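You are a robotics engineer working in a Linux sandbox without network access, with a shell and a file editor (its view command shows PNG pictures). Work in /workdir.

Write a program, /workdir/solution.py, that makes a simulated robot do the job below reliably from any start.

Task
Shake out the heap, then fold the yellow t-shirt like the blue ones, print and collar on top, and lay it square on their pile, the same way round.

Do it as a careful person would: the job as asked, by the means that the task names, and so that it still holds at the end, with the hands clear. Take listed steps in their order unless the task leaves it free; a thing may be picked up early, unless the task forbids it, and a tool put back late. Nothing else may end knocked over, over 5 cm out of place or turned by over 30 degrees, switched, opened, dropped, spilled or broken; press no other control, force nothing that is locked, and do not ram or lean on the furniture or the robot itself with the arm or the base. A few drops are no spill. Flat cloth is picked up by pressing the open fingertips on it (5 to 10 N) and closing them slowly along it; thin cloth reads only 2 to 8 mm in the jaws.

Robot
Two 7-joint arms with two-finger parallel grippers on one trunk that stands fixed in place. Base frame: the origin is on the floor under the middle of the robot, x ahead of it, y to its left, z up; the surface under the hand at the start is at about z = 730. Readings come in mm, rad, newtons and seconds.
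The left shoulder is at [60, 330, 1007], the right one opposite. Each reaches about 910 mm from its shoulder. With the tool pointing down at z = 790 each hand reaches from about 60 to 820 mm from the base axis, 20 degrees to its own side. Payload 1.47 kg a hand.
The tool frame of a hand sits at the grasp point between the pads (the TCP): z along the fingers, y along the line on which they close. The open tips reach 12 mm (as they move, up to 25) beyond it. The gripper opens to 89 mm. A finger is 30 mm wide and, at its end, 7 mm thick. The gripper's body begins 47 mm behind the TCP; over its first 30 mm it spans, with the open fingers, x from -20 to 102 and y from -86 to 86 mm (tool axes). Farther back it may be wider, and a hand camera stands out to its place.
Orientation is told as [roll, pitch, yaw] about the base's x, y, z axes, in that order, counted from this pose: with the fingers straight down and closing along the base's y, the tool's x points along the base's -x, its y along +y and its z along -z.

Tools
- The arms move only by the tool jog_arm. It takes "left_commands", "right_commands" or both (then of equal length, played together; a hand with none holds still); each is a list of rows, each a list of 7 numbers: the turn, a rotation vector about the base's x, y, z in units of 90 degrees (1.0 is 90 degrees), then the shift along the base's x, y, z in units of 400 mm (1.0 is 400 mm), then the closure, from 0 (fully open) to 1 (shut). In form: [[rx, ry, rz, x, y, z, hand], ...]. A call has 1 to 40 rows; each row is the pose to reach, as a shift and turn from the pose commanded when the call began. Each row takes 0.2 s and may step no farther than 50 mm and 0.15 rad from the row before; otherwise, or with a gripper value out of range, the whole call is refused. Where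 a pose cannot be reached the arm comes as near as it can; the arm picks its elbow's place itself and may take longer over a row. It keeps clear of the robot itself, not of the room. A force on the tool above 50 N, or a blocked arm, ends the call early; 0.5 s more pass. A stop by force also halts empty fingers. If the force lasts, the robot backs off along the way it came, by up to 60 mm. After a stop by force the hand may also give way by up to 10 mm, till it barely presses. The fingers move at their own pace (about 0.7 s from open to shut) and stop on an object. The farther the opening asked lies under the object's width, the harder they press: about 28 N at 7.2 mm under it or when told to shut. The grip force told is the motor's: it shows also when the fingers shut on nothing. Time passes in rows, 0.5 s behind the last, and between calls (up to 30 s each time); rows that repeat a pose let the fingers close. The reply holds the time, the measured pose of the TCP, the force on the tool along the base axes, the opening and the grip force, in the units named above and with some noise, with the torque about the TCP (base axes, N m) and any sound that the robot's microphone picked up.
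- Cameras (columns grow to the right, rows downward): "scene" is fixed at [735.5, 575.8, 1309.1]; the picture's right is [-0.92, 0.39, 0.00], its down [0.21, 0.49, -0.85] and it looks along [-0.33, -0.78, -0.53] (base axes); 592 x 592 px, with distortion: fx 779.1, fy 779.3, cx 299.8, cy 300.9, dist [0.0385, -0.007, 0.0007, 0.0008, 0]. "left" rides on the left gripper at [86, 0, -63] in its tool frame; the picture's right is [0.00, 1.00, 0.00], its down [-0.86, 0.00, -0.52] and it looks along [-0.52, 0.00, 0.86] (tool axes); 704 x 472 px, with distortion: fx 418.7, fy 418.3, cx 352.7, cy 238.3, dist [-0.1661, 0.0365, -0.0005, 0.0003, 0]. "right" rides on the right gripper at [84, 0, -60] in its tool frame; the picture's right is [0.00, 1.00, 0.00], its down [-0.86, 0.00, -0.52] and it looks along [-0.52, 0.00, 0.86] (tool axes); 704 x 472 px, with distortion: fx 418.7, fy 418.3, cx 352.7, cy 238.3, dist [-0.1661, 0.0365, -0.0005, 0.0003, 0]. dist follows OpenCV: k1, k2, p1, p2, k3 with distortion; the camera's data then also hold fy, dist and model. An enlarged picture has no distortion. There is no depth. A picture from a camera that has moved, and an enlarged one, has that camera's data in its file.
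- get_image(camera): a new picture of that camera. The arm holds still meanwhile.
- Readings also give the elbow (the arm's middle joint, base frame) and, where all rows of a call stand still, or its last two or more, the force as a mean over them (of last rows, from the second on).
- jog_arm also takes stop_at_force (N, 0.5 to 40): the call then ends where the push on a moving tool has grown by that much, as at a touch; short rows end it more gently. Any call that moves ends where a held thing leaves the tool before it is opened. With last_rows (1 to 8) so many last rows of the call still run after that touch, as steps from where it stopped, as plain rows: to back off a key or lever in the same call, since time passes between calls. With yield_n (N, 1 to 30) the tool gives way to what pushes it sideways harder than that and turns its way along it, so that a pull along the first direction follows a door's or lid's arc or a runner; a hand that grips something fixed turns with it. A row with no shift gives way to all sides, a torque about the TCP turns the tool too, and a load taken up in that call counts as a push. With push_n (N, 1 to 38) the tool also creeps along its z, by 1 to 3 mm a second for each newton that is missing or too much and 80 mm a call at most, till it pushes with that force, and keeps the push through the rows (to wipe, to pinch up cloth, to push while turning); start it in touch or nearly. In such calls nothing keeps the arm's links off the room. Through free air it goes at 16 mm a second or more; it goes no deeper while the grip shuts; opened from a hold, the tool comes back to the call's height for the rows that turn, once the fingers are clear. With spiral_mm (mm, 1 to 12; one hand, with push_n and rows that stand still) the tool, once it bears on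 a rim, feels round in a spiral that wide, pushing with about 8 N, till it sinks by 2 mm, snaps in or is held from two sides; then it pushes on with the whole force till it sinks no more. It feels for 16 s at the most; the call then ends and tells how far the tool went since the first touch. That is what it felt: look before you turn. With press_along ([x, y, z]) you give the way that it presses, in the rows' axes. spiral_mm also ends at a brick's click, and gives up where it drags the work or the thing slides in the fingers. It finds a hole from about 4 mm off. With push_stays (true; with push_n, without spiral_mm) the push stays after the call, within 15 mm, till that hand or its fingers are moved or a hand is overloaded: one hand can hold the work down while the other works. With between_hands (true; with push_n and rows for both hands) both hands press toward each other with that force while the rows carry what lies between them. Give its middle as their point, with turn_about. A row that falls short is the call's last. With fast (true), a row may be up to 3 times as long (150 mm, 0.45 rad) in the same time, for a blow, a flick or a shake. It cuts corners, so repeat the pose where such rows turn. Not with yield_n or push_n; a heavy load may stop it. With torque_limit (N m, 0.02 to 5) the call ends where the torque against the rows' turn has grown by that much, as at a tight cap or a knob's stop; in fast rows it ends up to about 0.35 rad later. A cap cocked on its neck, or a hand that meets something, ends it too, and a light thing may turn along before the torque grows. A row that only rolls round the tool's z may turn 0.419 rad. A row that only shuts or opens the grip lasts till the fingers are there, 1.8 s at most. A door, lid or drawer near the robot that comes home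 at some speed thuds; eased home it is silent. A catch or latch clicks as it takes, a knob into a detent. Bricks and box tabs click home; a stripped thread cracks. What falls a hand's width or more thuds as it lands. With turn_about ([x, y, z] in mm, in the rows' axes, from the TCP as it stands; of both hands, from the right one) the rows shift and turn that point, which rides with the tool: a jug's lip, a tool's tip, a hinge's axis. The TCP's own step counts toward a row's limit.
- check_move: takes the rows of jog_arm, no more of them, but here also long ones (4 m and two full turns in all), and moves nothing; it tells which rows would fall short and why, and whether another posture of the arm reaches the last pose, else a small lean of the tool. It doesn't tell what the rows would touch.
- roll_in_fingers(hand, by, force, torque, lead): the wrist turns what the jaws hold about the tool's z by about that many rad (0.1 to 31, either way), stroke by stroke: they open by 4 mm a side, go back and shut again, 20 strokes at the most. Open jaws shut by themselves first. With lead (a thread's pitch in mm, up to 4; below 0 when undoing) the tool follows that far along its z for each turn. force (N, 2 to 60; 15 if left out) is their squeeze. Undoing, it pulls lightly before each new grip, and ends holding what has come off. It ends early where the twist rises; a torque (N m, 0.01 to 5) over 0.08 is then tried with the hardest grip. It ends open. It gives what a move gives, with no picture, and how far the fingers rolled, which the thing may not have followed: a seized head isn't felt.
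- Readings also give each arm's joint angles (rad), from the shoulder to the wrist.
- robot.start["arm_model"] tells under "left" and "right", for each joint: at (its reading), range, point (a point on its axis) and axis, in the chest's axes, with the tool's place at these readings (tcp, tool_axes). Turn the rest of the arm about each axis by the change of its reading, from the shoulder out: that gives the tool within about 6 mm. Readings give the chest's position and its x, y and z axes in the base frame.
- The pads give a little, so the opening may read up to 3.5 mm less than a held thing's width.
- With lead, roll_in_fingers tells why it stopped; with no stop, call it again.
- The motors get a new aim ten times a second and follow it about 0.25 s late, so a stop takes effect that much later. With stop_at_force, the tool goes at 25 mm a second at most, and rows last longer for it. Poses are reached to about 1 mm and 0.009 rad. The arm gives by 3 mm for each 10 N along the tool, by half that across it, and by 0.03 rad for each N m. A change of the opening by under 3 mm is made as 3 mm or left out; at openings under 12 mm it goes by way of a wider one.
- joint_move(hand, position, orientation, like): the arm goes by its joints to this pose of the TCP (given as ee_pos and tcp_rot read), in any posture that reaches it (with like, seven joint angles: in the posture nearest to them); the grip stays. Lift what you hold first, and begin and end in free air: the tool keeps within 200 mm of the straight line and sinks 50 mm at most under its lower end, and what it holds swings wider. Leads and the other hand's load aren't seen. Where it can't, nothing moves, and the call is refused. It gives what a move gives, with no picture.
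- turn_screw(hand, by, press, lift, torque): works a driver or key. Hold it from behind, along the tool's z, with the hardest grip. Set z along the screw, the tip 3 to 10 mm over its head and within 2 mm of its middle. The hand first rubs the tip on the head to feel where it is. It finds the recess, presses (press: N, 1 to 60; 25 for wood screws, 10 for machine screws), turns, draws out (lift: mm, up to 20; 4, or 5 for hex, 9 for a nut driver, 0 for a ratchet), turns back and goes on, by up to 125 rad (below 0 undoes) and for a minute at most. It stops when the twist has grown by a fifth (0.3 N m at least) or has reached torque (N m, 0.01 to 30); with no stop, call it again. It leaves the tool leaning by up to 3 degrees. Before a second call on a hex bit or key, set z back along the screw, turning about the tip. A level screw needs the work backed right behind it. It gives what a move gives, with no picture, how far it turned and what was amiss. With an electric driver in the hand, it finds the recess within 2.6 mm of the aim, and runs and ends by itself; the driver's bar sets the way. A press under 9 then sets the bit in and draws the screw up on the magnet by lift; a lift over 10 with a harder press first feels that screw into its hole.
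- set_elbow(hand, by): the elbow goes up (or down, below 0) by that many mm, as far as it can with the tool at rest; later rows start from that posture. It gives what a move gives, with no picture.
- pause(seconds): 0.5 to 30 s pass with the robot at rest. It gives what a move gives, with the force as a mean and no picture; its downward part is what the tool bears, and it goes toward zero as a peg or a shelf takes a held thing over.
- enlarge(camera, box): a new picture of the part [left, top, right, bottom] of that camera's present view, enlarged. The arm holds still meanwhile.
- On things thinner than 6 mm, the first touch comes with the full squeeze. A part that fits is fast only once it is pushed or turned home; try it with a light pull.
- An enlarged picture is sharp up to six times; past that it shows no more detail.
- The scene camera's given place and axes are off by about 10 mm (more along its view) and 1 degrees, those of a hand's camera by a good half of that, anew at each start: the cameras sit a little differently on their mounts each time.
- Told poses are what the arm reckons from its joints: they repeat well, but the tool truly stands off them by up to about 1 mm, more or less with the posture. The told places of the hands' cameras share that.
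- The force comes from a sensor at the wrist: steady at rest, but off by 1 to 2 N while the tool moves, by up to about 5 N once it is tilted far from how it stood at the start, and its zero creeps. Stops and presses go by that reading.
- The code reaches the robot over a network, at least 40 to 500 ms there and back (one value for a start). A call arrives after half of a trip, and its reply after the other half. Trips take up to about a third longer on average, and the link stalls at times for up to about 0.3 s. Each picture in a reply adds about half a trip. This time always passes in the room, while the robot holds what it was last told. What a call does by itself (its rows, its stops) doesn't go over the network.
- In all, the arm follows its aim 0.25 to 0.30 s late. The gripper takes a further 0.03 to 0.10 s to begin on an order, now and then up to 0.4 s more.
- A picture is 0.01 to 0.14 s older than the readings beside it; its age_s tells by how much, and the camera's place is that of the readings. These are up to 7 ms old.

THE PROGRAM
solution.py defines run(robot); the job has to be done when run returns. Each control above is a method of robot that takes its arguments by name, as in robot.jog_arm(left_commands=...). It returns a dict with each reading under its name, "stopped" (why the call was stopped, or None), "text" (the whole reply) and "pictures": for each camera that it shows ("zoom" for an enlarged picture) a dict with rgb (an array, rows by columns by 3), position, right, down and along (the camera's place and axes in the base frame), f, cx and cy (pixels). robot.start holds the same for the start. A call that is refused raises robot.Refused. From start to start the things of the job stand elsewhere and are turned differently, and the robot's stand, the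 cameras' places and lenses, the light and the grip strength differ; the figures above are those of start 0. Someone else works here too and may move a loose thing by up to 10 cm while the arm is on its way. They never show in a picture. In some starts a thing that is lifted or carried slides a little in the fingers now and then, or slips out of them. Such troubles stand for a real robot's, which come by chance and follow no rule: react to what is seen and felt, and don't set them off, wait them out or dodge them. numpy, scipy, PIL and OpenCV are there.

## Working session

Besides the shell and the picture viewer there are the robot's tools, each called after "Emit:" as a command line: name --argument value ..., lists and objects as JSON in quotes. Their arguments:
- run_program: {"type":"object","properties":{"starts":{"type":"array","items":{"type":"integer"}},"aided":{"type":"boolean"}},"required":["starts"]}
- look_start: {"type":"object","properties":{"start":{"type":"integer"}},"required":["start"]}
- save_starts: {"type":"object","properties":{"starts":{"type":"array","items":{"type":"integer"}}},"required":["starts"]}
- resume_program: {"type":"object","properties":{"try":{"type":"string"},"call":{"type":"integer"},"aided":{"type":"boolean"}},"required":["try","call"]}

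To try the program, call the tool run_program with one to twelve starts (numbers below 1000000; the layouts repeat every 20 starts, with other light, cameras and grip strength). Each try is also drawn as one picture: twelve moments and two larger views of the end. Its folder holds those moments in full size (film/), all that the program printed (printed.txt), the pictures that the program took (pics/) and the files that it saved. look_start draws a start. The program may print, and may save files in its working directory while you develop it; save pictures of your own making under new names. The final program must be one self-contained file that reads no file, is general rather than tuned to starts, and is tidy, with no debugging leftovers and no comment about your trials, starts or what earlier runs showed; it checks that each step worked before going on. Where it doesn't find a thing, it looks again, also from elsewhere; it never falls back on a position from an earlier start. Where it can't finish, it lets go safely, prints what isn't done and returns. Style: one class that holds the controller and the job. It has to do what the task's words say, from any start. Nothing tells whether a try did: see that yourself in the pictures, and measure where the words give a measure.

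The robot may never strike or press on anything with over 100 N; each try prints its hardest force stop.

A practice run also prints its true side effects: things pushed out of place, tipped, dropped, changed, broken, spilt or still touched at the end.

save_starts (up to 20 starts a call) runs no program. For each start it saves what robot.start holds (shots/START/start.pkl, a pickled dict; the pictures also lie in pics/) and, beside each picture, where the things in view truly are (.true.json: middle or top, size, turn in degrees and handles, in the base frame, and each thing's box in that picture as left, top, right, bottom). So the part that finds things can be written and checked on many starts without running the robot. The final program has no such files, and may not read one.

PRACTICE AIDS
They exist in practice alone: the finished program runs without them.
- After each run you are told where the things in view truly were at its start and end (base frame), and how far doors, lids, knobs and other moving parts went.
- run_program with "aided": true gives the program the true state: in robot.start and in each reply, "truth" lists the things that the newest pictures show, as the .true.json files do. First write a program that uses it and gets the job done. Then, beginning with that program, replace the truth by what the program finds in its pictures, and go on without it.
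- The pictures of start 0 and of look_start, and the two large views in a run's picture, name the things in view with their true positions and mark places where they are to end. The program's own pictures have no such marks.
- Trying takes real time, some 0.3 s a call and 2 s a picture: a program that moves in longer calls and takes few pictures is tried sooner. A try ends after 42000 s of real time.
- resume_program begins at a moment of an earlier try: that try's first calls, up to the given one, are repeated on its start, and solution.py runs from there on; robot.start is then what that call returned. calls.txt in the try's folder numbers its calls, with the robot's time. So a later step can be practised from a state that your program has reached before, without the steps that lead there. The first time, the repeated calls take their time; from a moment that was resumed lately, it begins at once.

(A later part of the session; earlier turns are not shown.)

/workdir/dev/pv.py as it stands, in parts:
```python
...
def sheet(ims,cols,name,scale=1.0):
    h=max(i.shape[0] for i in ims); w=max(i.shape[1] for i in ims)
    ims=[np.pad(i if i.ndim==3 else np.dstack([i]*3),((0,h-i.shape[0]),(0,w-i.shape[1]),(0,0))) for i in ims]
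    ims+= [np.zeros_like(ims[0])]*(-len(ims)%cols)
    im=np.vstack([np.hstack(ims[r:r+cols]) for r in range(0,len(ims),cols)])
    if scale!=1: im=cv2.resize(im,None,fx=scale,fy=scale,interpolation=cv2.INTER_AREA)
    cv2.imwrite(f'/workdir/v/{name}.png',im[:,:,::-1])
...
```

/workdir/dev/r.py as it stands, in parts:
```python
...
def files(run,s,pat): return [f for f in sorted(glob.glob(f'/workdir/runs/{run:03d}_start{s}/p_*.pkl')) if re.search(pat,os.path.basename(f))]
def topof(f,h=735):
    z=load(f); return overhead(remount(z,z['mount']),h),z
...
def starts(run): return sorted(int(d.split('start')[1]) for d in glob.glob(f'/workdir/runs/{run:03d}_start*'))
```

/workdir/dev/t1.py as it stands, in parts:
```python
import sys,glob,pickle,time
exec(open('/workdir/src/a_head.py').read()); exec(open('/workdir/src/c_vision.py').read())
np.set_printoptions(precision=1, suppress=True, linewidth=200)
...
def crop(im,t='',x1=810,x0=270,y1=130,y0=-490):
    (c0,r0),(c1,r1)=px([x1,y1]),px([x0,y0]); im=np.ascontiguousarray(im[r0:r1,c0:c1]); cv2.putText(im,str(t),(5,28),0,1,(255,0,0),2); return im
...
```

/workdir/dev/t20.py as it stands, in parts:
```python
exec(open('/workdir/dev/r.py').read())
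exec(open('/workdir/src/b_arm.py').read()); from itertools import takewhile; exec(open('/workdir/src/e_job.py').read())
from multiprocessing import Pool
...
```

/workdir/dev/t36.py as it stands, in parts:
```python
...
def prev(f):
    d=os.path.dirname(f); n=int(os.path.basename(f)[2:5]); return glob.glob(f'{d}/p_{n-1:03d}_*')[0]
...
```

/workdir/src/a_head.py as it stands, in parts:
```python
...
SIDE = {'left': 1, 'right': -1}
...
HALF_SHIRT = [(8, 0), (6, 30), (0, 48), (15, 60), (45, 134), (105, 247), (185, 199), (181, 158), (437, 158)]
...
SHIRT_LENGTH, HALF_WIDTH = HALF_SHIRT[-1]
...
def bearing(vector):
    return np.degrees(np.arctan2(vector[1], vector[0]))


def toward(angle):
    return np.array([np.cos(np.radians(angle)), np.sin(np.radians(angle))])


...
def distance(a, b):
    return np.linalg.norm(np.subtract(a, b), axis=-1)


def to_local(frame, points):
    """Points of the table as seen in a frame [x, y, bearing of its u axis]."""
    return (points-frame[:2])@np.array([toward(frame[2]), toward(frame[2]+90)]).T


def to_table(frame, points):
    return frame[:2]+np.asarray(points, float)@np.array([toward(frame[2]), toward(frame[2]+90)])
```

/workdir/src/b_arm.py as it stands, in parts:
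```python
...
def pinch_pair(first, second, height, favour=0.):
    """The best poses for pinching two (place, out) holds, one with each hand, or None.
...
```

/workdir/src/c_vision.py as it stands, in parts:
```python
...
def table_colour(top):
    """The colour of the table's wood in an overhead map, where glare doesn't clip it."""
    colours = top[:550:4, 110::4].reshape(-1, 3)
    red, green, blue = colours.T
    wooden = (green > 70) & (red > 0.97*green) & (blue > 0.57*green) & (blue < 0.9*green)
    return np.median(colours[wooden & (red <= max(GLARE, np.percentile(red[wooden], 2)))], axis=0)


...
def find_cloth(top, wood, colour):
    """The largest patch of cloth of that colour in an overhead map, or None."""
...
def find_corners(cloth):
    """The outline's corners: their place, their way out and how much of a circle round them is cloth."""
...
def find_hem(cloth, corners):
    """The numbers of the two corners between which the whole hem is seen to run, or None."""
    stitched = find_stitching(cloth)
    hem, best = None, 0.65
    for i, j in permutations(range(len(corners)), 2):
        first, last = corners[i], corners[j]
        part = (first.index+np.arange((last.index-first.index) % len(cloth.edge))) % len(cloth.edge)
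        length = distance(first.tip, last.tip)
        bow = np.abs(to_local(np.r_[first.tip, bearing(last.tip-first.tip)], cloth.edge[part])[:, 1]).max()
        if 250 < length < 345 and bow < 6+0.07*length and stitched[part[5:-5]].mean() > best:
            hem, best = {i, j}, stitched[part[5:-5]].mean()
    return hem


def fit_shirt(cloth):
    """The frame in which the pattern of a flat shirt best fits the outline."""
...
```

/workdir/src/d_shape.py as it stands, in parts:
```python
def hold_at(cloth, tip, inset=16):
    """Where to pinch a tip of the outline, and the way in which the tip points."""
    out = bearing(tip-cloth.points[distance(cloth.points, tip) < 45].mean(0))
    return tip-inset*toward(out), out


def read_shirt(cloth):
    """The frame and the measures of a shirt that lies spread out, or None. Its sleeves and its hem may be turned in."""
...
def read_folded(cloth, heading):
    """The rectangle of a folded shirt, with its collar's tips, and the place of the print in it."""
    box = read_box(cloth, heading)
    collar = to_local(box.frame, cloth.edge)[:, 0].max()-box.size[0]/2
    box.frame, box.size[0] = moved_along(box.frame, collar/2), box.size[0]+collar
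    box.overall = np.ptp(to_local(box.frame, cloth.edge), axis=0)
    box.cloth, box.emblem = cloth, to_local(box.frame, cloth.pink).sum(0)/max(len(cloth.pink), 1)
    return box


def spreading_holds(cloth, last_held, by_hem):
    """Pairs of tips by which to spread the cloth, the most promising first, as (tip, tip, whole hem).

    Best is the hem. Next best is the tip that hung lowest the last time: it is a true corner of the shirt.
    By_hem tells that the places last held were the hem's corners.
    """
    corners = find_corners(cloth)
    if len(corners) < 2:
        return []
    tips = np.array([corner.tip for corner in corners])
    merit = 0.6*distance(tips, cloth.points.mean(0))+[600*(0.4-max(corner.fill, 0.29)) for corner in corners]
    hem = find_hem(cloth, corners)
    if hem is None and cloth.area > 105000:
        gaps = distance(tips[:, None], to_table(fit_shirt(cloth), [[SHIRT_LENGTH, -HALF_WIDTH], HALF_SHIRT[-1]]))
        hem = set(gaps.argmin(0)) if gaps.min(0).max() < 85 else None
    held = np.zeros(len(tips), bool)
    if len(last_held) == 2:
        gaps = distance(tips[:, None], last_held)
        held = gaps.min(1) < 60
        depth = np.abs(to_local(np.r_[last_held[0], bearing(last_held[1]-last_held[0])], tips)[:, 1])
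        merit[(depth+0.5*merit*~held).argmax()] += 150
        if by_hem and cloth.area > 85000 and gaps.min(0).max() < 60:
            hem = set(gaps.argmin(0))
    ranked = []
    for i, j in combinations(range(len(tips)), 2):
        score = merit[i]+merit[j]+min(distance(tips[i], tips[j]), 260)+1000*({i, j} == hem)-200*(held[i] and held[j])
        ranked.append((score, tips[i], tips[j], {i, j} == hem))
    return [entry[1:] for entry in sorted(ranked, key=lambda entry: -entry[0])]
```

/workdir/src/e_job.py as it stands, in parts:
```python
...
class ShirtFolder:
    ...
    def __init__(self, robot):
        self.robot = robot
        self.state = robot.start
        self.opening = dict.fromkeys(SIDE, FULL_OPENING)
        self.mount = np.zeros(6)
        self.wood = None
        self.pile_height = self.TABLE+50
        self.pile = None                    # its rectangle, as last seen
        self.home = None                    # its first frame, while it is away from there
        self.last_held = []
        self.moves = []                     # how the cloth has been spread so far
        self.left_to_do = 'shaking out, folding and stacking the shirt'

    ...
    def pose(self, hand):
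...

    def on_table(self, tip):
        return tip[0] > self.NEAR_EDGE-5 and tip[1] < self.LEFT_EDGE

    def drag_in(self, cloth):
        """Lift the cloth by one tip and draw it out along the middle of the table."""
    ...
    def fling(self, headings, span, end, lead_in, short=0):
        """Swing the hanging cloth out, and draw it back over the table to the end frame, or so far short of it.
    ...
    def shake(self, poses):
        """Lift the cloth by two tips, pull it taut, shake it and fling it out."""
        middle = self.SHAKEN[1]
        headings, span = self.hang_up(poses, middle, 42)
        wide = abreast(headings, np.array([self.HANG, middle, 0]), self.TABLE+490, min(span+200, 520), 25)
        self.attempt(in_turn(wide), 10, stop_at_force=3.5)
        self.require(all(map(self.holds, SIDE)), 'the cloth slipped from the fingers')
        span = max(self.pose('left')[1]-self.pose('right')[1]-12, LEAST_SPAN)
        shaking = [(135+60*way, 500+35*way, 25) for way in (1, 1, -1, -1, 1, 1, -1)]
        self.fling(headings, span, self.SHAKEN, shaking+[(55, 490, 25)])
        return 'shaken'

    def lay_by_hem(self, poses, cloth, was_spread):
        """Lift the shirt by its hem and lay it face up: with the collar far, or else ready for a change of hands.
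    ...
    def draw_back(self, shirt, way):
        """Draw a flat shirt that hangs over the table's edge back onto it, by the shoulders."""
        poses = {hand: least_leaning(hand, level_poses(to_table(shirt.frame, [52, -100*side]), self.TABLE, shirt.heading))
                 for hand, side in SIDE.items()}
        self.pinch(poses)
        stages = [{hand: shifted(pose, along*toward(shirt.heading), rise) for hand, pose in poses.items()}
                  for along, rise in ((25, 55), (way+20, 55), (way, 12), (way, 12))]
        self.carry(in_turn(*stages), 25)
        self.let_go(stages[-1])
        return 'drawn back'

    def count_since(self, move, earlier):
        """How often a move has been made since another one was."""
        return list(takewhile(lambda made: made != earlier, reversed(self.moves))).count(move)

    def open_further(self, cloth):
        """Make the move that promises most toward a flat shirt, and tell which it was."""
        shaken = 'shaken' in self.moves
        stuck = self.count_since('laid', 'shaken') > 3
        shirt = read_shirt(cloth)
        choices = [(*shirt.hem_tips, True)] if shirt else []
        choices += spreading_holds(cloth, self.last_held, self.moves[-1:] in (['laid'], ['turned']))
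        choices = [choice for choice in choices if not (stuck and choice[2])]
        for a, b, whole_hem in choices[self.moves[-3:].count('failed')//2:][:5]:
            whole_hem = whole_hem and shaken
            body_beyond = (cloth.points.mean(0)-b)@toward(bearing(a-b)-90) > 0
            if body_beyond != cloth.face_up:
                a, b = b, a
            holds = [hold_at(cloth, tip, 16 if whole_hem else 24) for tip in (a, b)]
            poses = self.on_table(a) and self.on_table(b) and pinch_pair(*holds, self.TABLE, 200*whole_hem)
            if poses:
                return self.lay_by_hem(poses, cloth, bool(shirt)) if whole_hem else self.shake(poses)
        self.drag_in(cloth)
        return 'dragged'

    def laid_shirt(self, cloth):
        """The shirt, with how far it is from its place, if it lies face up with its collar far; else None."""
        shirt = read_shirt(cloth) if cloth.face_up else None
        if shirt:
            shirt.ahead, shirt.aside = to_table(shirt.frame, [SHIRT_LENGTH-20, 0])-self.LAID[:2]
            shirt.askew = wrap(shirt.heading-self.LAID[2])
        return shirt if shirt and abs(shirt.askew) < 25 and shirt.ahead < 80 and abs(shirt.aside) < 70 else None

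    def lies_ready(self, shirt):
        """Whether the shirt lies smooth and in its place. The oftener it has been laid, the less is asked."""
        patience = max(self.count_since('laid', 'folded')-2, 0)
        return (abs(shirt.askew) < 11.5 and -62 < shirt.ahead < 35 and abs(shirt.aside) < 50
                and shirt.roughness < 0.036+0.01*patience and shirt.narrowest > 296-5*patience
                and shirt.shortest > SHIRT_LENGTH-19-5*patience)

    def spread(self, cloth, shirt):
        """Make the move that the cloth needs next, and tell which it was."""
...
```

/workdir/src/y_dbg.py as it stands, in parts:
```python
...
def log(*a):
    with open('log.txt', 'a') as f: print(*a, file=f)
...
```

```bash
cd /workdir/dev; cat r.py; cat t34.py; cat t32.py; python3 t32.py 2>&1 | tail -60
```

```text
exec(open('/workdir/dev/t1.py').read().split("if __name__")[0]); exec(open('/workdir/src/d_shape.py').read())
import os,re
def files(run,s,pat): return [f for f in sorted(glob.glob(f'/workdir/runs/{run:03d}_start{s}/p_*.pkl')) if re.search(pat,os.path.basename(f))]
def topof(f,h=735):
    z=load(f); return overhead(remount(z,z['mount']),h),z
def clothof(f,h=735,col='yellow'):
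    top,z=topof(f,h); c=find_cloth(top,z['wood'],col)
    if c: c.truth=[t for t in z['truth'] or [] if 'yellow' in t['name']]; c.held=z['held']
    return c
def grid(im):
    for x in range(300,801,100):
        for y in range(-1000,201,100): cv2.drawMarker(im,px([x,y]),(0,0,255),cv2.MARKER_CROSS,7,1)
    return im
def starts(run): return sorted(int(d.split('start')[1]) for d in glob.glob(f'/workdir/runs/{run:03d}_start*'))
exec(open('/workdir/dev/r.py').read())
run=int(sys.argv[1]); s=int(sys.argv[2]); O=int(sys.argv[3]); N=int(sys.argv[4]); ims=[]
L=open(f'/workdir/runs/{run:03d}_start{s}/log.txt').read().split('\n')
for k,f in list(enumerate(files(run,s,"zoom_lay_flat")))[O:O+N]:
    n=int(os.path.basename(f)[2:5]); top,z=topof(f); im=top.copy(); c=clothof(f)
    i=[k for k,l in enumerate(L) if l.startswith(f'   pic {n} zoom')][0]; note=''
    for x in find_corners(c): cv2.circle(im,px(x.tip),5,(0,160,0),2)
    for l in L[i+1:]:
        if 'zoom' in l: break
        if l.startswith('SPREAD'):
            for a,col in zip(re.findall(r'\[(.*?)\]',l),((255,0,0),(0,0,255))):
                p=np.array([float(x) for x in a.split(',')]); cv2.line(im,px(p[:2]+16*toward(p[3]+90)),px(p[:2]-16*toward(p[3]+90)),col,4)
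        if l.startswith('MOVE'): note+=l[5:]
        if l.startswith('TROUBLE'): note+='!'
    ims.append(crop(im,f'{s}#{k} {note} {c.area/1000:.0f}',830,250,150,-520))
sheet(ims,int(os.environ.get('C',5)),'a',float(os.environ.get('Z',0.72)))
exec(open('/workdir/dev/r.py').read())
from multiprocessing import Pool
def one(a):
    run,s=a; out=[]
    L=open(f'/workdir/runs/{run:03d}_start{s}/log.txt').read().split('\n')
    for k,f in enumerate(files(run,s,'zoom_lay_flat')):
        c=clothof(f); n=int(os.path.basename(f)[2:5])
        i=[k for k,l in enumerate(L) if l.startswith(f'   pic {n} zoom')][0]; note=''
        for l in L[i+1:]:
            if 'zoom' in l: break
            if l.startswith('SPREAD'): note+='H' if l.split()[1]=='True' else 'S'
            if 'smooth_hem' in l and 'm' not in note: note+='m'
            if 'draw_back' in l and 'b' not in note: note+='b'
            if 'put_down' in l and 'P' not in note: note+='P'
            if 'fold_side' in l and 'F' not in note: note+='F'
        out.append(('+' if c and read_shirt(c) else '.')+note)
    return f'{run} {s}: '+' '.join(out)
for o in Pool(2).map(one,[(r,s) for r in (14,15,16,19) for s in starts(r)]): print(o)
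14 1: .S .H +H +F
14 3: .S .H .H +F
14 5: .S .H +H +H +F
14 7: .S .H .H +H +F
14 8: .S .H .H +F
14 9: .S .H .H +H +H +S +H +H +F
14 23: .S .H .H +H +F
14 27: .S .H +F
14 29: .S .H .H +F
14 37: .S .S .S +S +S +H .H .
14 43: .S .H +H +H +F
14 49: .S .H .H +F
15 0: .S .S .S .H .S .S .H +m +F
15 1: .S .H +H +m +S .H .H +H +S .S .m
15 3: .S .H +m +F
15 4: .S .H +m +S .S .S .H +m +S .H +m +S .m
15 5: .S .H +H +m +F
15 6: .S .H +F
15 7: .S .H +m +S .S .S .S .S .H +m +H +m
15 12: .S .S .S .H .HP .H .H .H +S .m
15 13: .S .H +m +F
15 16: .SP .S .S .S .S +H +F
15 23: .S .H +m +S .HP .H +m +S .H +H +H +m +S .m
15 27: .S .H +H +F
16 1: .S .H +H +m +b .H +F
16 2: .S .S .S .S .S .H +m +F
16 3: .S .H +m +F
16 4: .S .H +H .H +m +F
16 7: .S .H +H +m +b .H +F
16 9: .S .H .H +F
16 10: .S .SP .S .H +m +b +F
16 11: .S .H +m +F
16 14: .S .H .H +m +b +H +F
16 15: .S .H .H +F
16 18: .S +H +m +b +F
16 19: .S .H +m +b +m +F
19 3: .S .H +m +b .H +H +H +F
19 4: .S .H +m +b +H +F
19 5: .S .H +m +m +b .H +F
19 6: .S .H +m +m +b .H +F
19 9: .S .H .H +F
19 10: .S +H +m +F
19 13: .S .H +m +F
19 14: .S .H .H +F
19 15: .S .S .H .H .H .H .S .H +m +b +m +H +F
19 16: .S .S .H +m +S .S .S .S .S .H +m +F
19 18: .S .H +m +b +H +F
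19 19: .S .H +m +S .H .H +S .S .H .H +F
```

```bash
cd /workdir/dev; python3 t34.py 20 115 0 15
```

```text
(no output)
```

View /workdir/v/a.png

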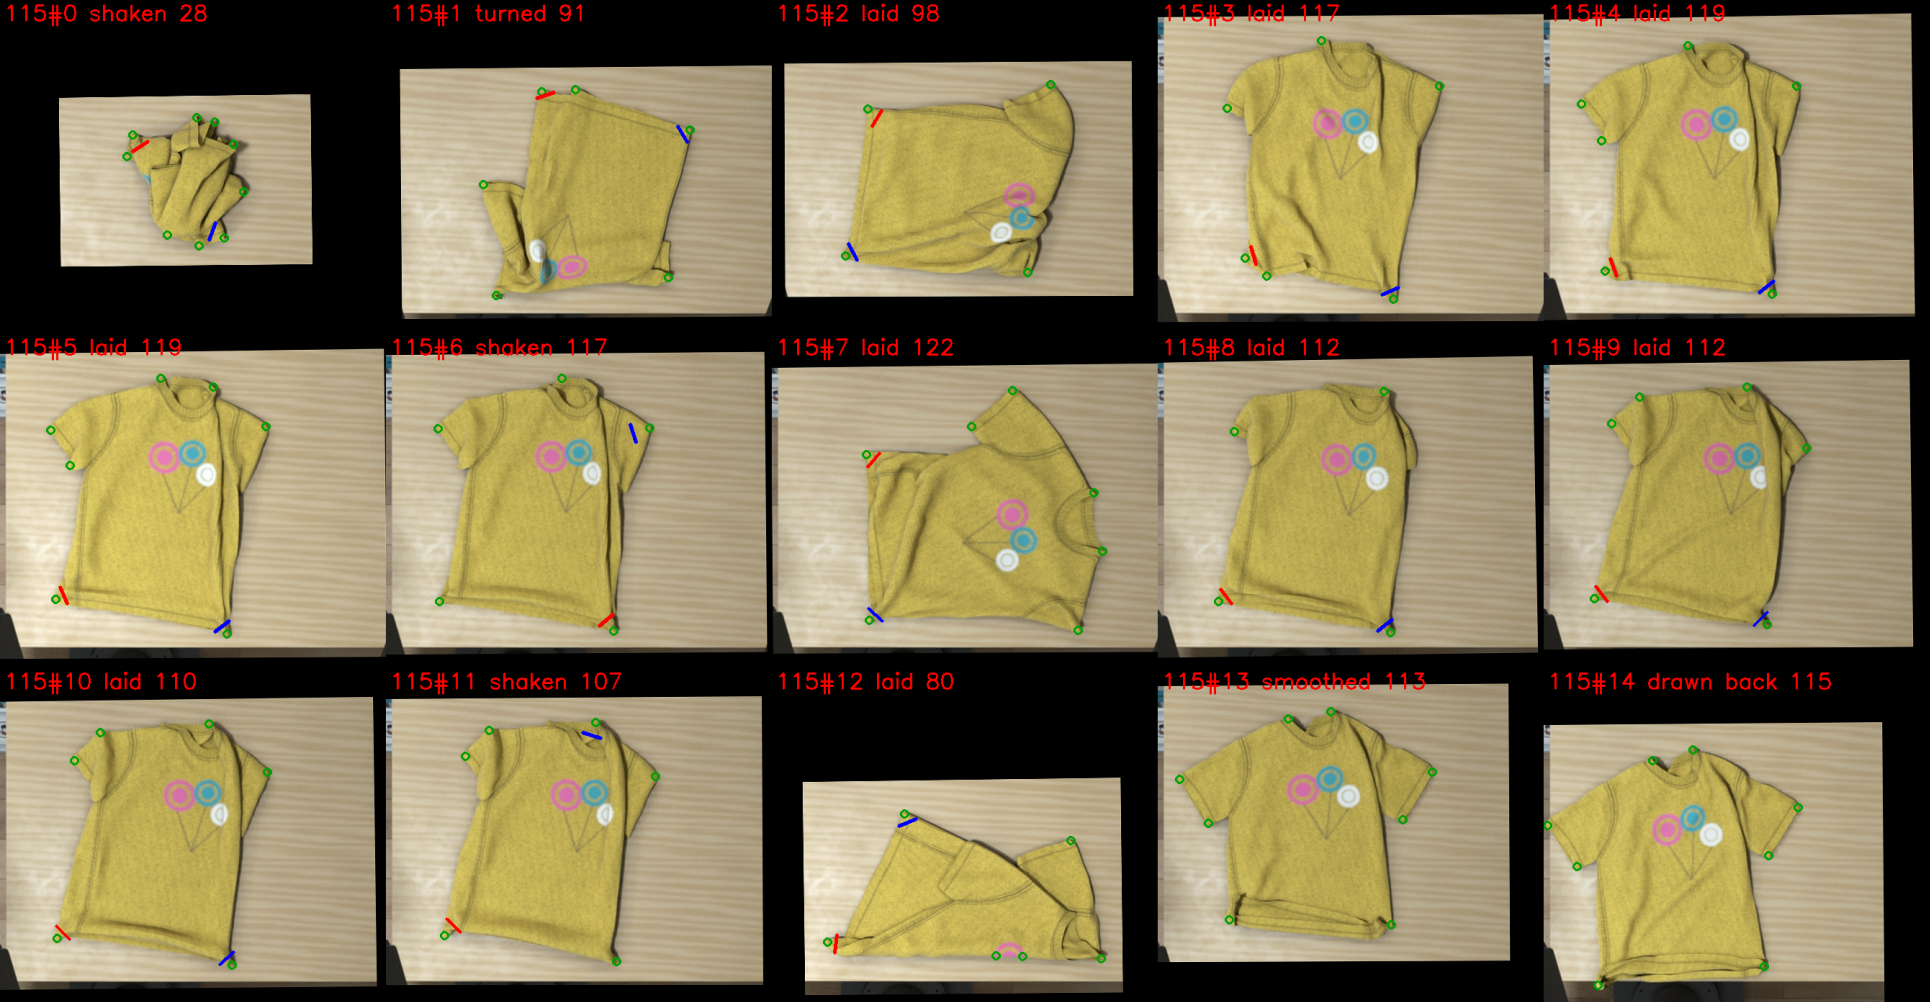

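```bash
cd /workdir/runs; for d in 020_start*; do echo "$d: $(grep -E '^MOVE|^STRIP' $d/log.txt | sed -e 's/MOVE //' -e 's/^STRIP.*/FOLD/' -e 's/drawn back/back/' | tr '\n' ' ')"; done; cd ../dev; python3 t34.py 20 100 0 20
```

```text
020_start100: shaken laid smoothed laid FOLD shaken shaken shaken shaken shaken shaken shaken shaken shaken shaken shaken shaken shaken turned laid FOLD 
020_start101: shaken laid smoothed back smoothed back laid FOLD 
020_start102: shaken shaken laid smoothed back smoothed laid FOLD 
020_start107: shaken laid smoothed back laid smoothed back laid FOLD 
020_start108: shaken shaken shaken shaken shaken shaken turned laid laid shaken shaken shaken shaken laid shaken shaken shaken shaken shaken shaken shaken shaken shaken shaken shaken shaken turned shaken 
020_start111: shaken laid smoothed back smoothed back laid laid FOLD 
020_start112: shaken shaken laid smoothed back laid laid FOLD shaken shaken shaken shaken turned laid laid laid FOLD shaken shaken shaken laid smoothed back smoothed back laid FOLD 
020_start115: shaken turned laid laid laid laid shaken laid laid laid laid shaken laid smoothed back laid laid laid shaken laid laid back shaken shaken shaken shaken shaken shaken 
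020_start116: shaken shaken shaken turned laid FOLD 
020_start117: shaken laid smoothed back smoothed back laid FOLD 
020_start118: shaken laid smoothed back laid smoothed back shaken shaken shaken shaken shaken laid smoothed back laid FOLD 
020_start119: shaken laid smoothed back laid laid FOLD shaken shaken laid smoothed laid FOLD shaken shaken shaken shaken shaken shaken shaken turned laid FOLD 
```

View /workdir/v/a.png

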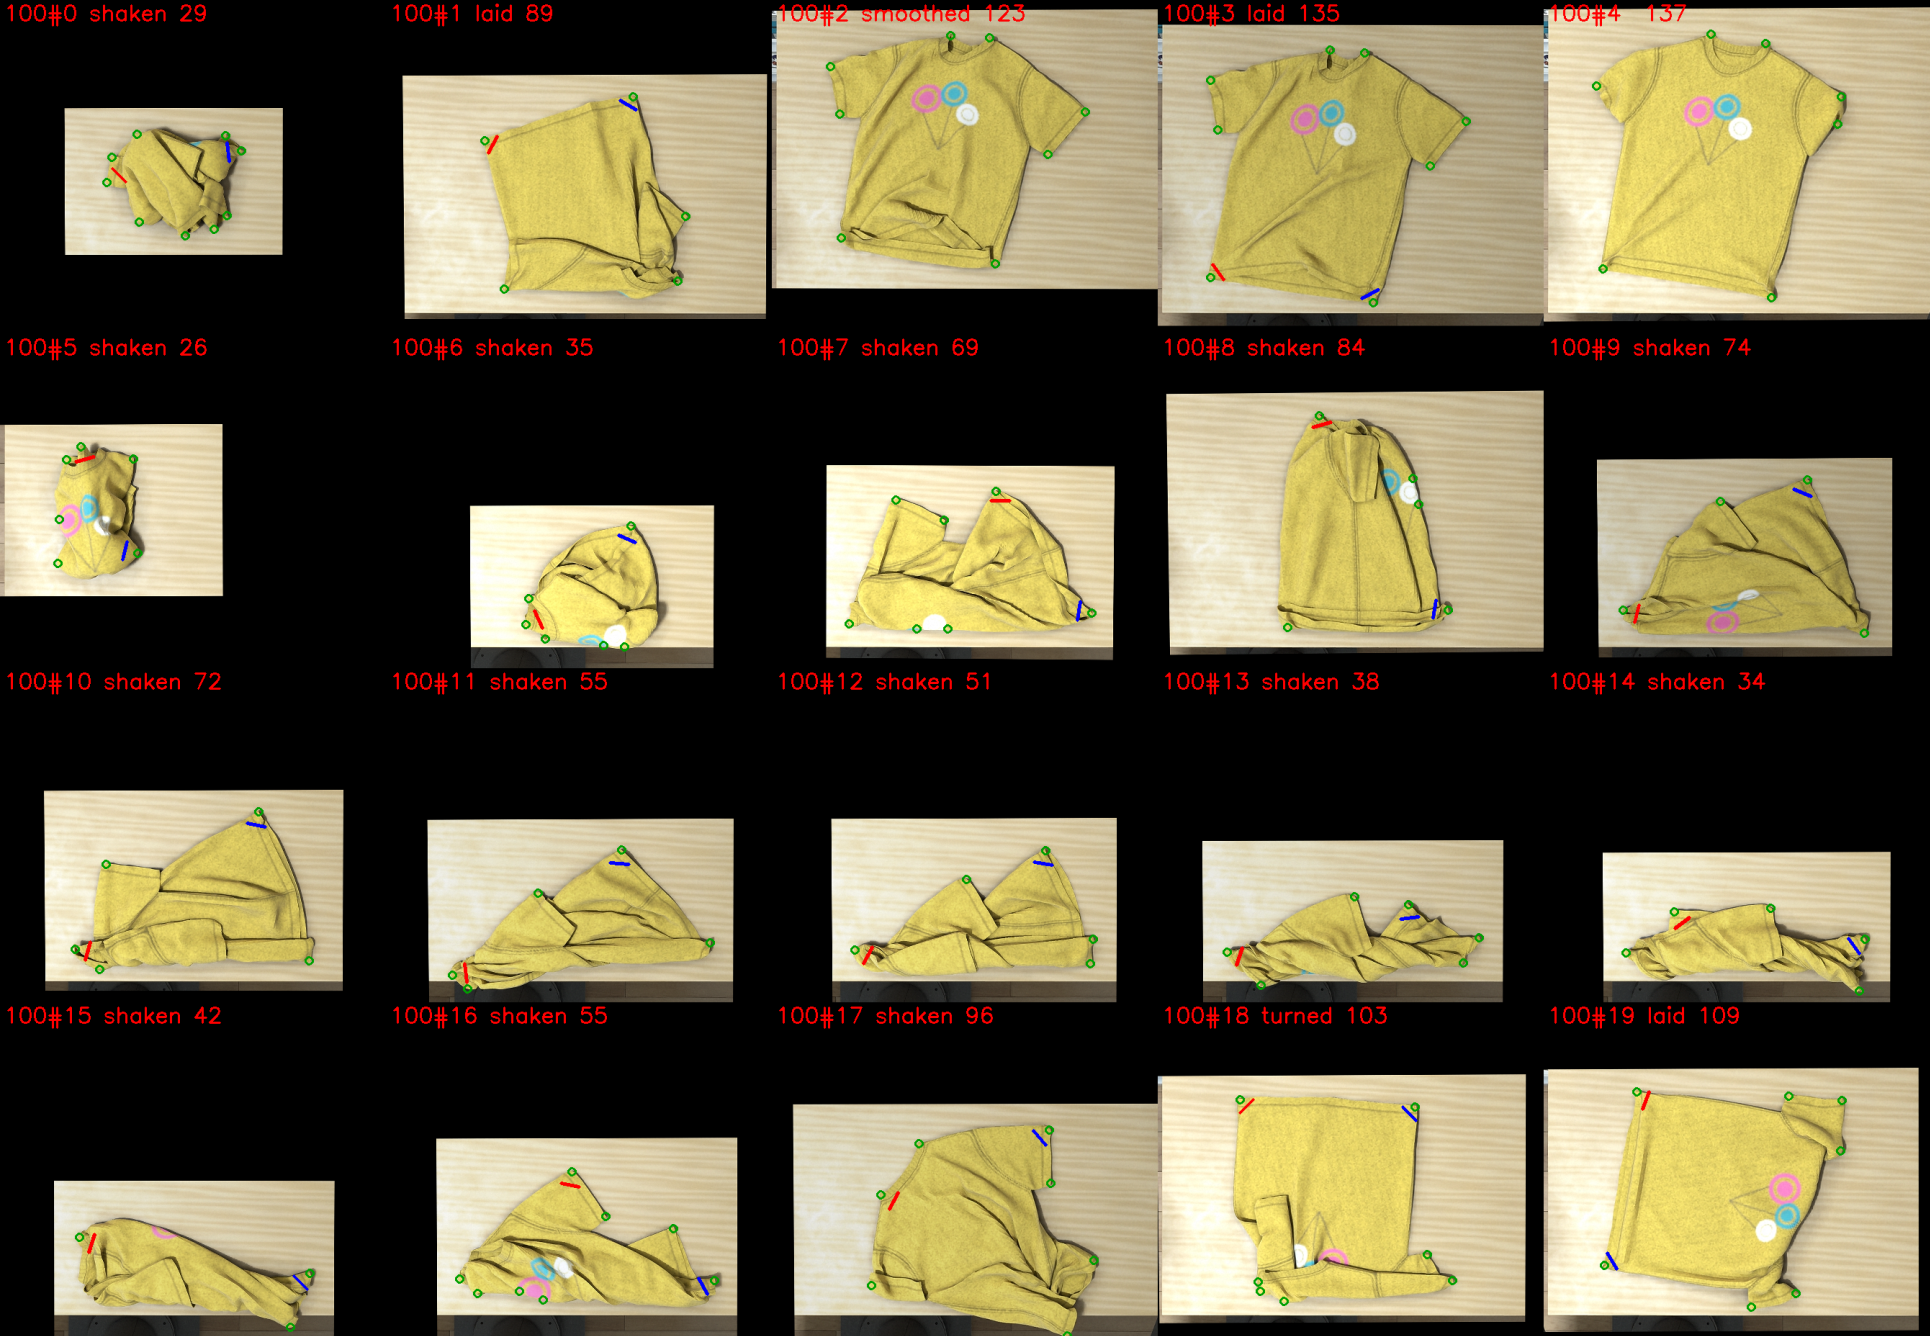

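```bash
cd /workdir/src; python3 - <<'E'
import re
s=open('d_shape.py').read()
i=s.index('def spreading_holds')
s=s[:i]+'''def guess_hem(cloth, corners, laid_by):
    """The hem's two tips, known by its stitches, by the shirt's shape or by the places that it was laid by; or None."""
    if len(corners) < 2:
        return None
    tips = np.array([corner.tip for corner in corners])

    def tips_near(places, limit):
        gaps = distance(tips[:, None], places)
        return list(gaps.argmin(0)) if gaps.min(0).max() < limit and np.ptp(gaps.argmin(0)) else None

    hem = tips_near(laid_by, 60) if len(laid_by) and cloth.area > 85000 else None
    hem = hem or find_hem(cloth, corners)
    if not hem and cloth.area > 105000:
        hem = tips_near(to_table(fit_shirt(cloth), [[SHIRT_LENGTH, -HALF_WIDTH], HALF_SHIRT[-1]]), 85)
    return tips[hem] if hem else None


def sleeve_tips(outline, hem):
    """The points of an outline that stand out most to either side, at the end away from the hem."""
    across, depth = to_local(np.r_[hem.mean(0), bearing(hem[1]-hem[0])], outline).T
    return [outline[(side*across+0.25*np.abs(depth)+1000*(np.abs(depth) > 180)).argmax()] for side in (-1, 1)]


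def shaking_tips(cloth, corners, last_held, held_twice):
    """Pairs of tips by which to shake the cloth, the most promising first.

    The tip that hung lowest the last time is a true corner of the shirt.
    To keep one tip again and again would twist the shirt into a rope.
    """
    tips = np.reshape([corner.tip for corner in corners], (-1, 2))
    held, worn = ((distance(tips[:, None], np.reshape(places, (-1, 2))) < 60).any(1) for places in (last_held, held_twice))
    merit = 0.6*distance(tips, cloth.points.mean(0))+[600*(0.4-max(corner.fill, 0.29)) for corner in corners]
    if len(last_held) and len(tips):
        depth = np.abs(to_local(np.r_[last_held[0], bearing(last_held[1]-last_held[0])], tips)[:, 1])
        merit[(depth+0.5*merit*~held).argmax()] += 150
    merit -= 150*worn

    def promise(pair):
        return merit[pair].sum()+min(distance(*tips[pair]), 260)-200*held[pair].all()

    return [tips[pair] for pair in sorted(map(list, combinations(range(len(tips)), 2)), key=promise, reverse=True)]
'''
s=s.replace('''    box.overall = np.ptp(to_local(box.frame, cloth.edge), axis=0)
''','''    outline = to_local(box.frame, cloth.edge)
    box.overall, box.sticking_out = np.ptp(outline, axis=0), (np.abs(outline)-box.size/2).max()
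''')
open('d_shape.py','w').write(s)
s=open('c_vision.py').read()
s=s.replace("hem, best = {i, j}, stitched","hem, best = [i, j], stitched")
open('c_vision.py','w').write(s)
s=open('e_job.py').read()
i=s.index('    def open_further'); j=s.index('    def laid_shirt')
s=s[:i]+'''    def holds_to_try(self, cloth, shirt):
        """Pairs of tips, the most promising first, each with whether it is the hem.

        A body that lies rolled stays so when it is laid by its hem. A shake by the sleeves unrolls it.
        """
        last, corners = self.moves[-1:], find_corners(cloth)
        hems = [shirt.hem_tips] if shirt else []
        guess = guess_hem(cloth, corners, self.last_held if last in (['laid'], ['turned']) else [])
        hems += [] if guess is None else [guess]
        stuck = self.count_since('laid', 'shaken') > (1 if last == ['laid'] and not shirt else 3)
        holds = [] if stuck else [(hem, True) for hem in hems]
        if hems and last != ['shaken']:
            holds.append((sleeve_tips(cloth.edge[self.on_table(cloth.edge)], hems[0]), False))
        held_twice = self.held_twice if last == ['shaken'] else []
        return holds+[(tips, False) for tips in shaking_tips(cloth, corners, self.last_held, held_twice)]

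    def open_further(self, cloth):
        """Make the move that promises most toward a flat shirt, and tell which it was."""
        shirt = read_shirt(cloth)
        for (a, b), by_hem in self.holds_to_try(cloth, shirt)[self.moves[-3:].count('failed')//2:][:6]:
            by_hem = by_hem and 'shaken' in self.moves
            body_beyond = (cloth.points.mean(0)-b)@toward(bearing(a-b)-90) > 0
            if body_beyond != cloth.face_up:
                a, b = b, a
            holds = [hold_at(cloth, tip, 16 if by_hem else 24) for tip in (a, b)]
            poses = self.on_table(a) and self.on_table(b) and pinch_pair(*holds, self.TABLE, 200*by_hem)
            if poses:
                return self.lay_by_hem(poses, cloth, bool(shirt)) if by_hem else self.shake(poses)
        self.drag_in(cloth)
        return 'dragged'

'''+s[j:]
s=s.replace('''    def on_table(self, tip):
        return tip[0] > self.NEAR_EDGE-5 and tip[1] < self.LEFT_EDGE
''','''    def on_table(self, points):
        return (points[..., 0] > self.NEAR_EDGE-5) & (points[..., 1] < self.LEFT_EDGE)
''')
s=s.replace('''        middle = self.SHAKEN[1]
        headings, span''','''        middle = self.SHAKEN[1]
        kept = [hand for hand in SIDE if any(distance(poses[hand][:2], place) < 80 for place in self.last_held)]
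        headings, span''')
s=s.replace('''        self.fling(headings, span, self.SHAKEN, shaking+[(55, 490, 25)])
''','''        self.fling(headings, span, self.SHAKEN, shaking+[(55, 490, 25)])
        self.held_twice = [self.pose(hand)[:2] for hand in kept]
''')
s=s.replace('''        self.last_held = []
        self.moves = []  ''','''        self.last_held = []                 # where the hands last let go of the cloth
        self.held_twice = []                # those of these places that they had held before
        self.moves = []  ''')
open('e_job.py','w').write(s)
E
grep -n "held_twice\|last_held" e_job.py; cat ../dev/t1.py | head -30; cat ../dev/t20.py; cat ../dev/t36.py
```

```text
30:        self.last_held = []                 # where the hands last let go of the cloth
31:        self.held_twice = []                # those of these places that they had held before
154:        self.last_held = []
237:                self.last_held = []
265:        self.last_held = [pose[:2] for pose in stages[-1].values()]
270:        kept = [hand for hand in SIDE if any(distance(poses[hand][:2], place) < 80 for place in self.last_held)]
278:        self.held_twice = [self.pose(hand)[:2] for hand in kept]
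306:        self.last_held = [pose[:2] for pose in stages[-1].values()]
343:        guess = guess_hem(cloth, corners, self.last_held if last in (['laid'], ['turned']) else [])
349:        held_twice = self.held_twice if last == ['shaken'] else []
350:        return holds+[(tips, False) for tips in shaking_tips(cloth, corners, self.last_held, held_twice)]
557:        self.last_held = []
import sys,glob,pickle,time
exec(open('/workdir/src/a_head.py').read()); exec(open('/workdir/src/c_vision.py').read())
np.set_printoptions(precision=1, suppress=True, linewidth=200)
def load(f): return pickle.load(open(f,'rb'))
def sheet(ims,cols,name,scale=1.0):
    h=max(i.shape[0] for i in ims); w=max(i.shape[1] for i in ims)
    ims=[np.pad(i,((0,h-i.shape[0]),(0,w-i.shape[1]),(0,0))) for i in ims]; ims+=[np.zeros_like(ims[0])]*(-len(ims)%cols)
    im=np.vstack([np.hstack(ims[r:r+cols]) for r in range(0,len(ims),cols)])
    if scale!=1: im=cv2.resize(im,None,fx=scale,fy=scale,interpolation=cv2.INTER_AREA)
    cv2.imwrite(f'/workdir/v/{name}.png',im[:,:,::-1])
def px(p): return tuple(int(round(c)) for c in ((MAP_CORNER-np.asarray(p)[:2])/PIXEL)[::-1])
def crop(im,t='',x1=810,x0=270,y1=130,y0=-490):
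    (c0,r0),(c1,r1)=px([x1,y1]),px([x0,y0]); im=np.ascontiguousarray(im[r0:r1,c0:c1]); cv2.putText(im,str(t),(5,28),0,1,(255,0,0),2); return im
def old(s,nm):
    p=load(glob.glob(f'/workdir/runs/005_start{s}/p_*_{nm}.pkl')[0]); z=load(glob.glob(f'/workdir/runs/005_start{s}/z_*_{nm}.pkl')[0])
    wood=table_colour(overhead(remount(p,p['mount']),735))
    return find_cloth(overhead(remount(z,z['mount']),735),wood,'yellow')
def draw(c):
    im=c.top.copy(); cs=find_corners(c); st=find_stitching(c)
    for p,s in zip(c.edge,st): cv2.circle(im,px(p),2 if s else 0,(255,0,0) if s else (0,0,0),-1)
    for k in cs: cv2.circle(im,px(k.tip),7,(0,0,255),2)
    for L,a,b in find_hems(c,cs,st): cv2.line(im,px(a.tip),px(b.tip),(0,255,0),2); cv2.putText(im,f'{L:.0f}',px((a.tip+b.tip)/2),0,.8,(0,90,0),2)
    return im
if __name__=='__main__':
    ims=[]
    for s in (0,1,2,3,4,5,6,8,9,14,15,17):
        for nm in ('a3','a4','a5'):
            if (s in (6,9,14,8) and nm=='a5') or (s,nm)==(8,'a4'): continue
            t=time.process_time(); c=old(s,nm); ims.append(crop(draw(c),f'{s} {nm} {c.area/1480:.0f}'))
    print(time.process_time()-t)
exec(open('/workdir/dev/r.py').read())
exec(open('/workdir/src/b_arm.py').read()); from itertools import takewhile; exec(open('/workdir/src/e_job.py').read())
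from multiprocessing import Pool
class J(ShirtFolder):
    def __init__(s): s.moves=['shaken','laid']
    def draw_back(s,*a): return 'D'
    def smooth_hem(s,*a): return 'S'
    def open_further(s,*a): return '-'
def one(a):
    run,s=a; out=[]
    for k,f in enumerate(files(run,s,'zoom_lay_flat')):
        c=clothof(f)
        if c.area<100000 or not c.face_up: continue
        j=J(); sh=j.laid_shirt(c); out.append(f"#{k}{'F' if sh and j.lies_ready(sh) else j.spread(c,sh)}"+(f'({sh.shortest:.0f},{sh.narrowest:.0f},{sh.roughness*1000:.0f})' if sh else ''))
    return f'{run} {s}: '+' '.join(out)
for o in Pool(2).map(one,[(int(r),s) for r in sys.argv[1:] for s in starts(int(r))]): print(o)
exec(open('/workdir/dev/r.py').read())
O=dict(globals()); exec(open('/workdir/dev/c_vision_020.py').read(),O); exec(open('/workdir/dev/d_shape_020.py').read(),O)
from multiprocessing import Pool
def prev(f):
    d=os.path.dirname(f); n=int(os.path.basename(f)[2:5]); return glob.glob(f'{d}/p_{n-1:03d}_*')[0]
def both(f,h=735,col='yellow'):
    top,z=topof(f,h); wide=topof(prev(f),h)[0]
    return find_cloth(top,table_colour(wide),col),O['find_cloth'](top,z['wood'],col),table_colour(wide),z['wood']
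def one(a):
    run,s=a; out=[]
    lf=files(run,s,'zoom_lay_flat'); 
    for f,h,col in [(lf[0],735,'yellow'),(lf[1],735,'yellow'),(lf[-1],735,'yellow')]+[(f,794,'yellow') for f in files(run,s,'zoom_inspect')[:1]]+[(files(run,s,'zoom_find_pile')[1],778,'blue')]:
        n,o,w,w0=both(f,h,col)
        t=f'{(n.area-o.area)/len(o.edge)/2:+.1f}'
        if 'inspect' in f or col=='blue': t+=f' pink {len(o.pink)}>{len(n.pink)}'
        elif f==lf[1]: t+=f' st {O["find_stitching"](o).sum()}>{find_stitching(n).sum()}'
        elif f==lf[-1] and read_shirt(n) and O['read_shirt'](o): t+=f' r {O["read_shirt"](o).roughness*1000:.0f}>{read_shirt(n).roughness*1000:.0f} wood {w0[2]/w0[1]:.3f}>{w[2]/w[1]:.3f}'
        out.append(t)
    return f'{run} {s}: '+' | '.join(out)
if __name__=='__main__':
    for o in Pool(2).map(one,[(r,s) for r in (16,19,20) for s in starts(r)]): print(o)
    ims=[]
    for k,f in enumerate(files(20,108,'zoom_lay_flat')[:20]):
        n,o,w,w0=both(f); im=n.top.copy(); st=find_stitching(n)
        for p,s in zip(n.edge,st): cv2.circle(im,px(p),2 if s else 0,(255,0,0) if s else (0,0,0),-1)
        for p in n.pink[::3]: cv2.circle(im,px(p),0,(0,0,255),-1)
        sh=read_shirt(n); ims.append(crop(im,f'{k} {n.area/1000:.0f} {w[2]/w[1]:.2f} '+(f'{sh.roughness*1000:.0f}' if sh else ''),830,250,150,-520))
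    sheet(ims,5,'a',0.62)
```

```bash
cd /workdir/dev; cat > t39.py <<'E'
exec(open('/workdir/dev/t36.py').read().split('def one')[0])
exec(open('/workdir/src/b_arm.py').read()); from itertools import takewhile; exec(open('/workdir/src/e_job.py').read())
class J(ShirtFolder):
    def __init__(s): s.moves=[]; s.last_held=[]; s.held_twice=[]; s.p=None
    def draw_back(s,*a): return 'drawn back'
    def smooth_hem(s,*a): return 'smoothed'
    def lay_by_hem(s,p,*a): s.p=p; return 'hem'
    def shake(s,p): s.p=p; return 'shaken'
    def drag_in(s,c): pass
def one(a):
    run,s=a; out=[]; ims=[]; j=J(); kept=[]
    L=open(f'/workdir/runs/{run:03d}_start{s}/log.txt').read().split('\n')
    for k,f in enumerate(files(run,s,'zoom_lay_flat')):
        n=int(os.path.basename(f)[2:5]); top,z=topof(f); c=find_cloth(top,table_colour(topof(prev(f))[0]),'yellow')
        i=[q for q,l in enumerate(L) if l.startswith(f'   pic {n} zoom')][0]; note='folded'; P=None
        for l in L[i+1:]:
            if 'zoom' in l: break
            if l.startswith('SPREAD'): P=[np.array([float(x) for x in a.split(',')]) for a in re.findall(r'\[(.*?)\]',l)]
            if l.startswith('MOVE'): note=l[5:]
        j.last_held=z['held']; j.held_twice=[z['held'][q] for q in kept] if len(z['held']) else []; j.p=None
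        t=time.process_time(); sh=j.laid_shirt(c); m='folded' if sh and j.lies_ready(sh) else j.spread(c,sh); t=time.process_time()-t
        same=(m==note or m=='hem' and note in('laid','turned')) and (P is None or max(distance(j.p[h][:2],p[:2]) for h,p in zip(SIDE,P))<30)
        out.append('=' if same else f'#{k}:{note}>{m}')
        if not same:
            im=top.copy()
            for p in P or []: cv2.circle(im,px(p),9,(0,0,0),2)
            for h,col in (('left',(255,0,0)),('right',(0,0,255))) if j.p else ():
                p=j.p[h]; cv2.line(im,px(p[:2]+16*toward(p[3]+90)),px(p[:2]-16*toward(p[3]+90)),col,5)
            ims.append(crop(im,f'{s}#{k} {note}>{m}',830,250,150,-520))
        kept=[q for q in (0,1) if P and note=='shaken' and any(distance(P[q][:2],h)<80 for h in z['held'])]
        j.moves.append(note)
    return f'{run} {s}: '+' '.join(out),ims
R=Pool(2).map(one,[(20,s) for s in starts(20) if s!=108],1)
for o,_ in R: print(o)
ims=sum((i for _,i in R),[]); print(len(ims)); sheet(ims[:42],7,'a',0.52)
E
time python3 t39.py
```

```text
20 100: = = = = = = = = #8:shaken>shaken = #10:shaken>shaken #11:shaken>shaken #12:shaken>shaken #13:shaken>shaken = = #16:shaken>shaken #17:shaken>shaken = = =
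20 101: = #1:folded>hem = = = = = = =
20 102: = = = = = = = =
20 107: = = = = = = = = =
20 111: = = = = = = = = =
20 112: = = = = = = = = = = #10:shaken>shaken = = = = = = = = = = = = = = = =
20 115: = = = = #4:laid>shaken #5:laid>shaken #6:shaken>shaken = = #9:laid>shaken #10:laid>shaken #11:shaken>shaken = = = = #16:laid>shaken #17:laid>shaken #18:shaken>shaken = = = = #23:shaken>shaken #24:shaken>shaken #25:shaken>shaken #26:shaken>shaken #27:shaken>shaken #28:folded>shaken
20 116: = = #2:shaken>shaken = = =
20 117: = = = = = = = =
20 118: = = = = = = = #7:shaken>shaken #8:shaken>shaken #9:shaken>shaken #10:shaken>shaken = = = = = =
20 119: = = = = = = = = = = = = = #13:shaken>shaken = #15:shaken>shaken = #17:shaken>shaken = = = = =
32
real	0m23.223s
user	0m41.332s
sys	0m1.156s
```

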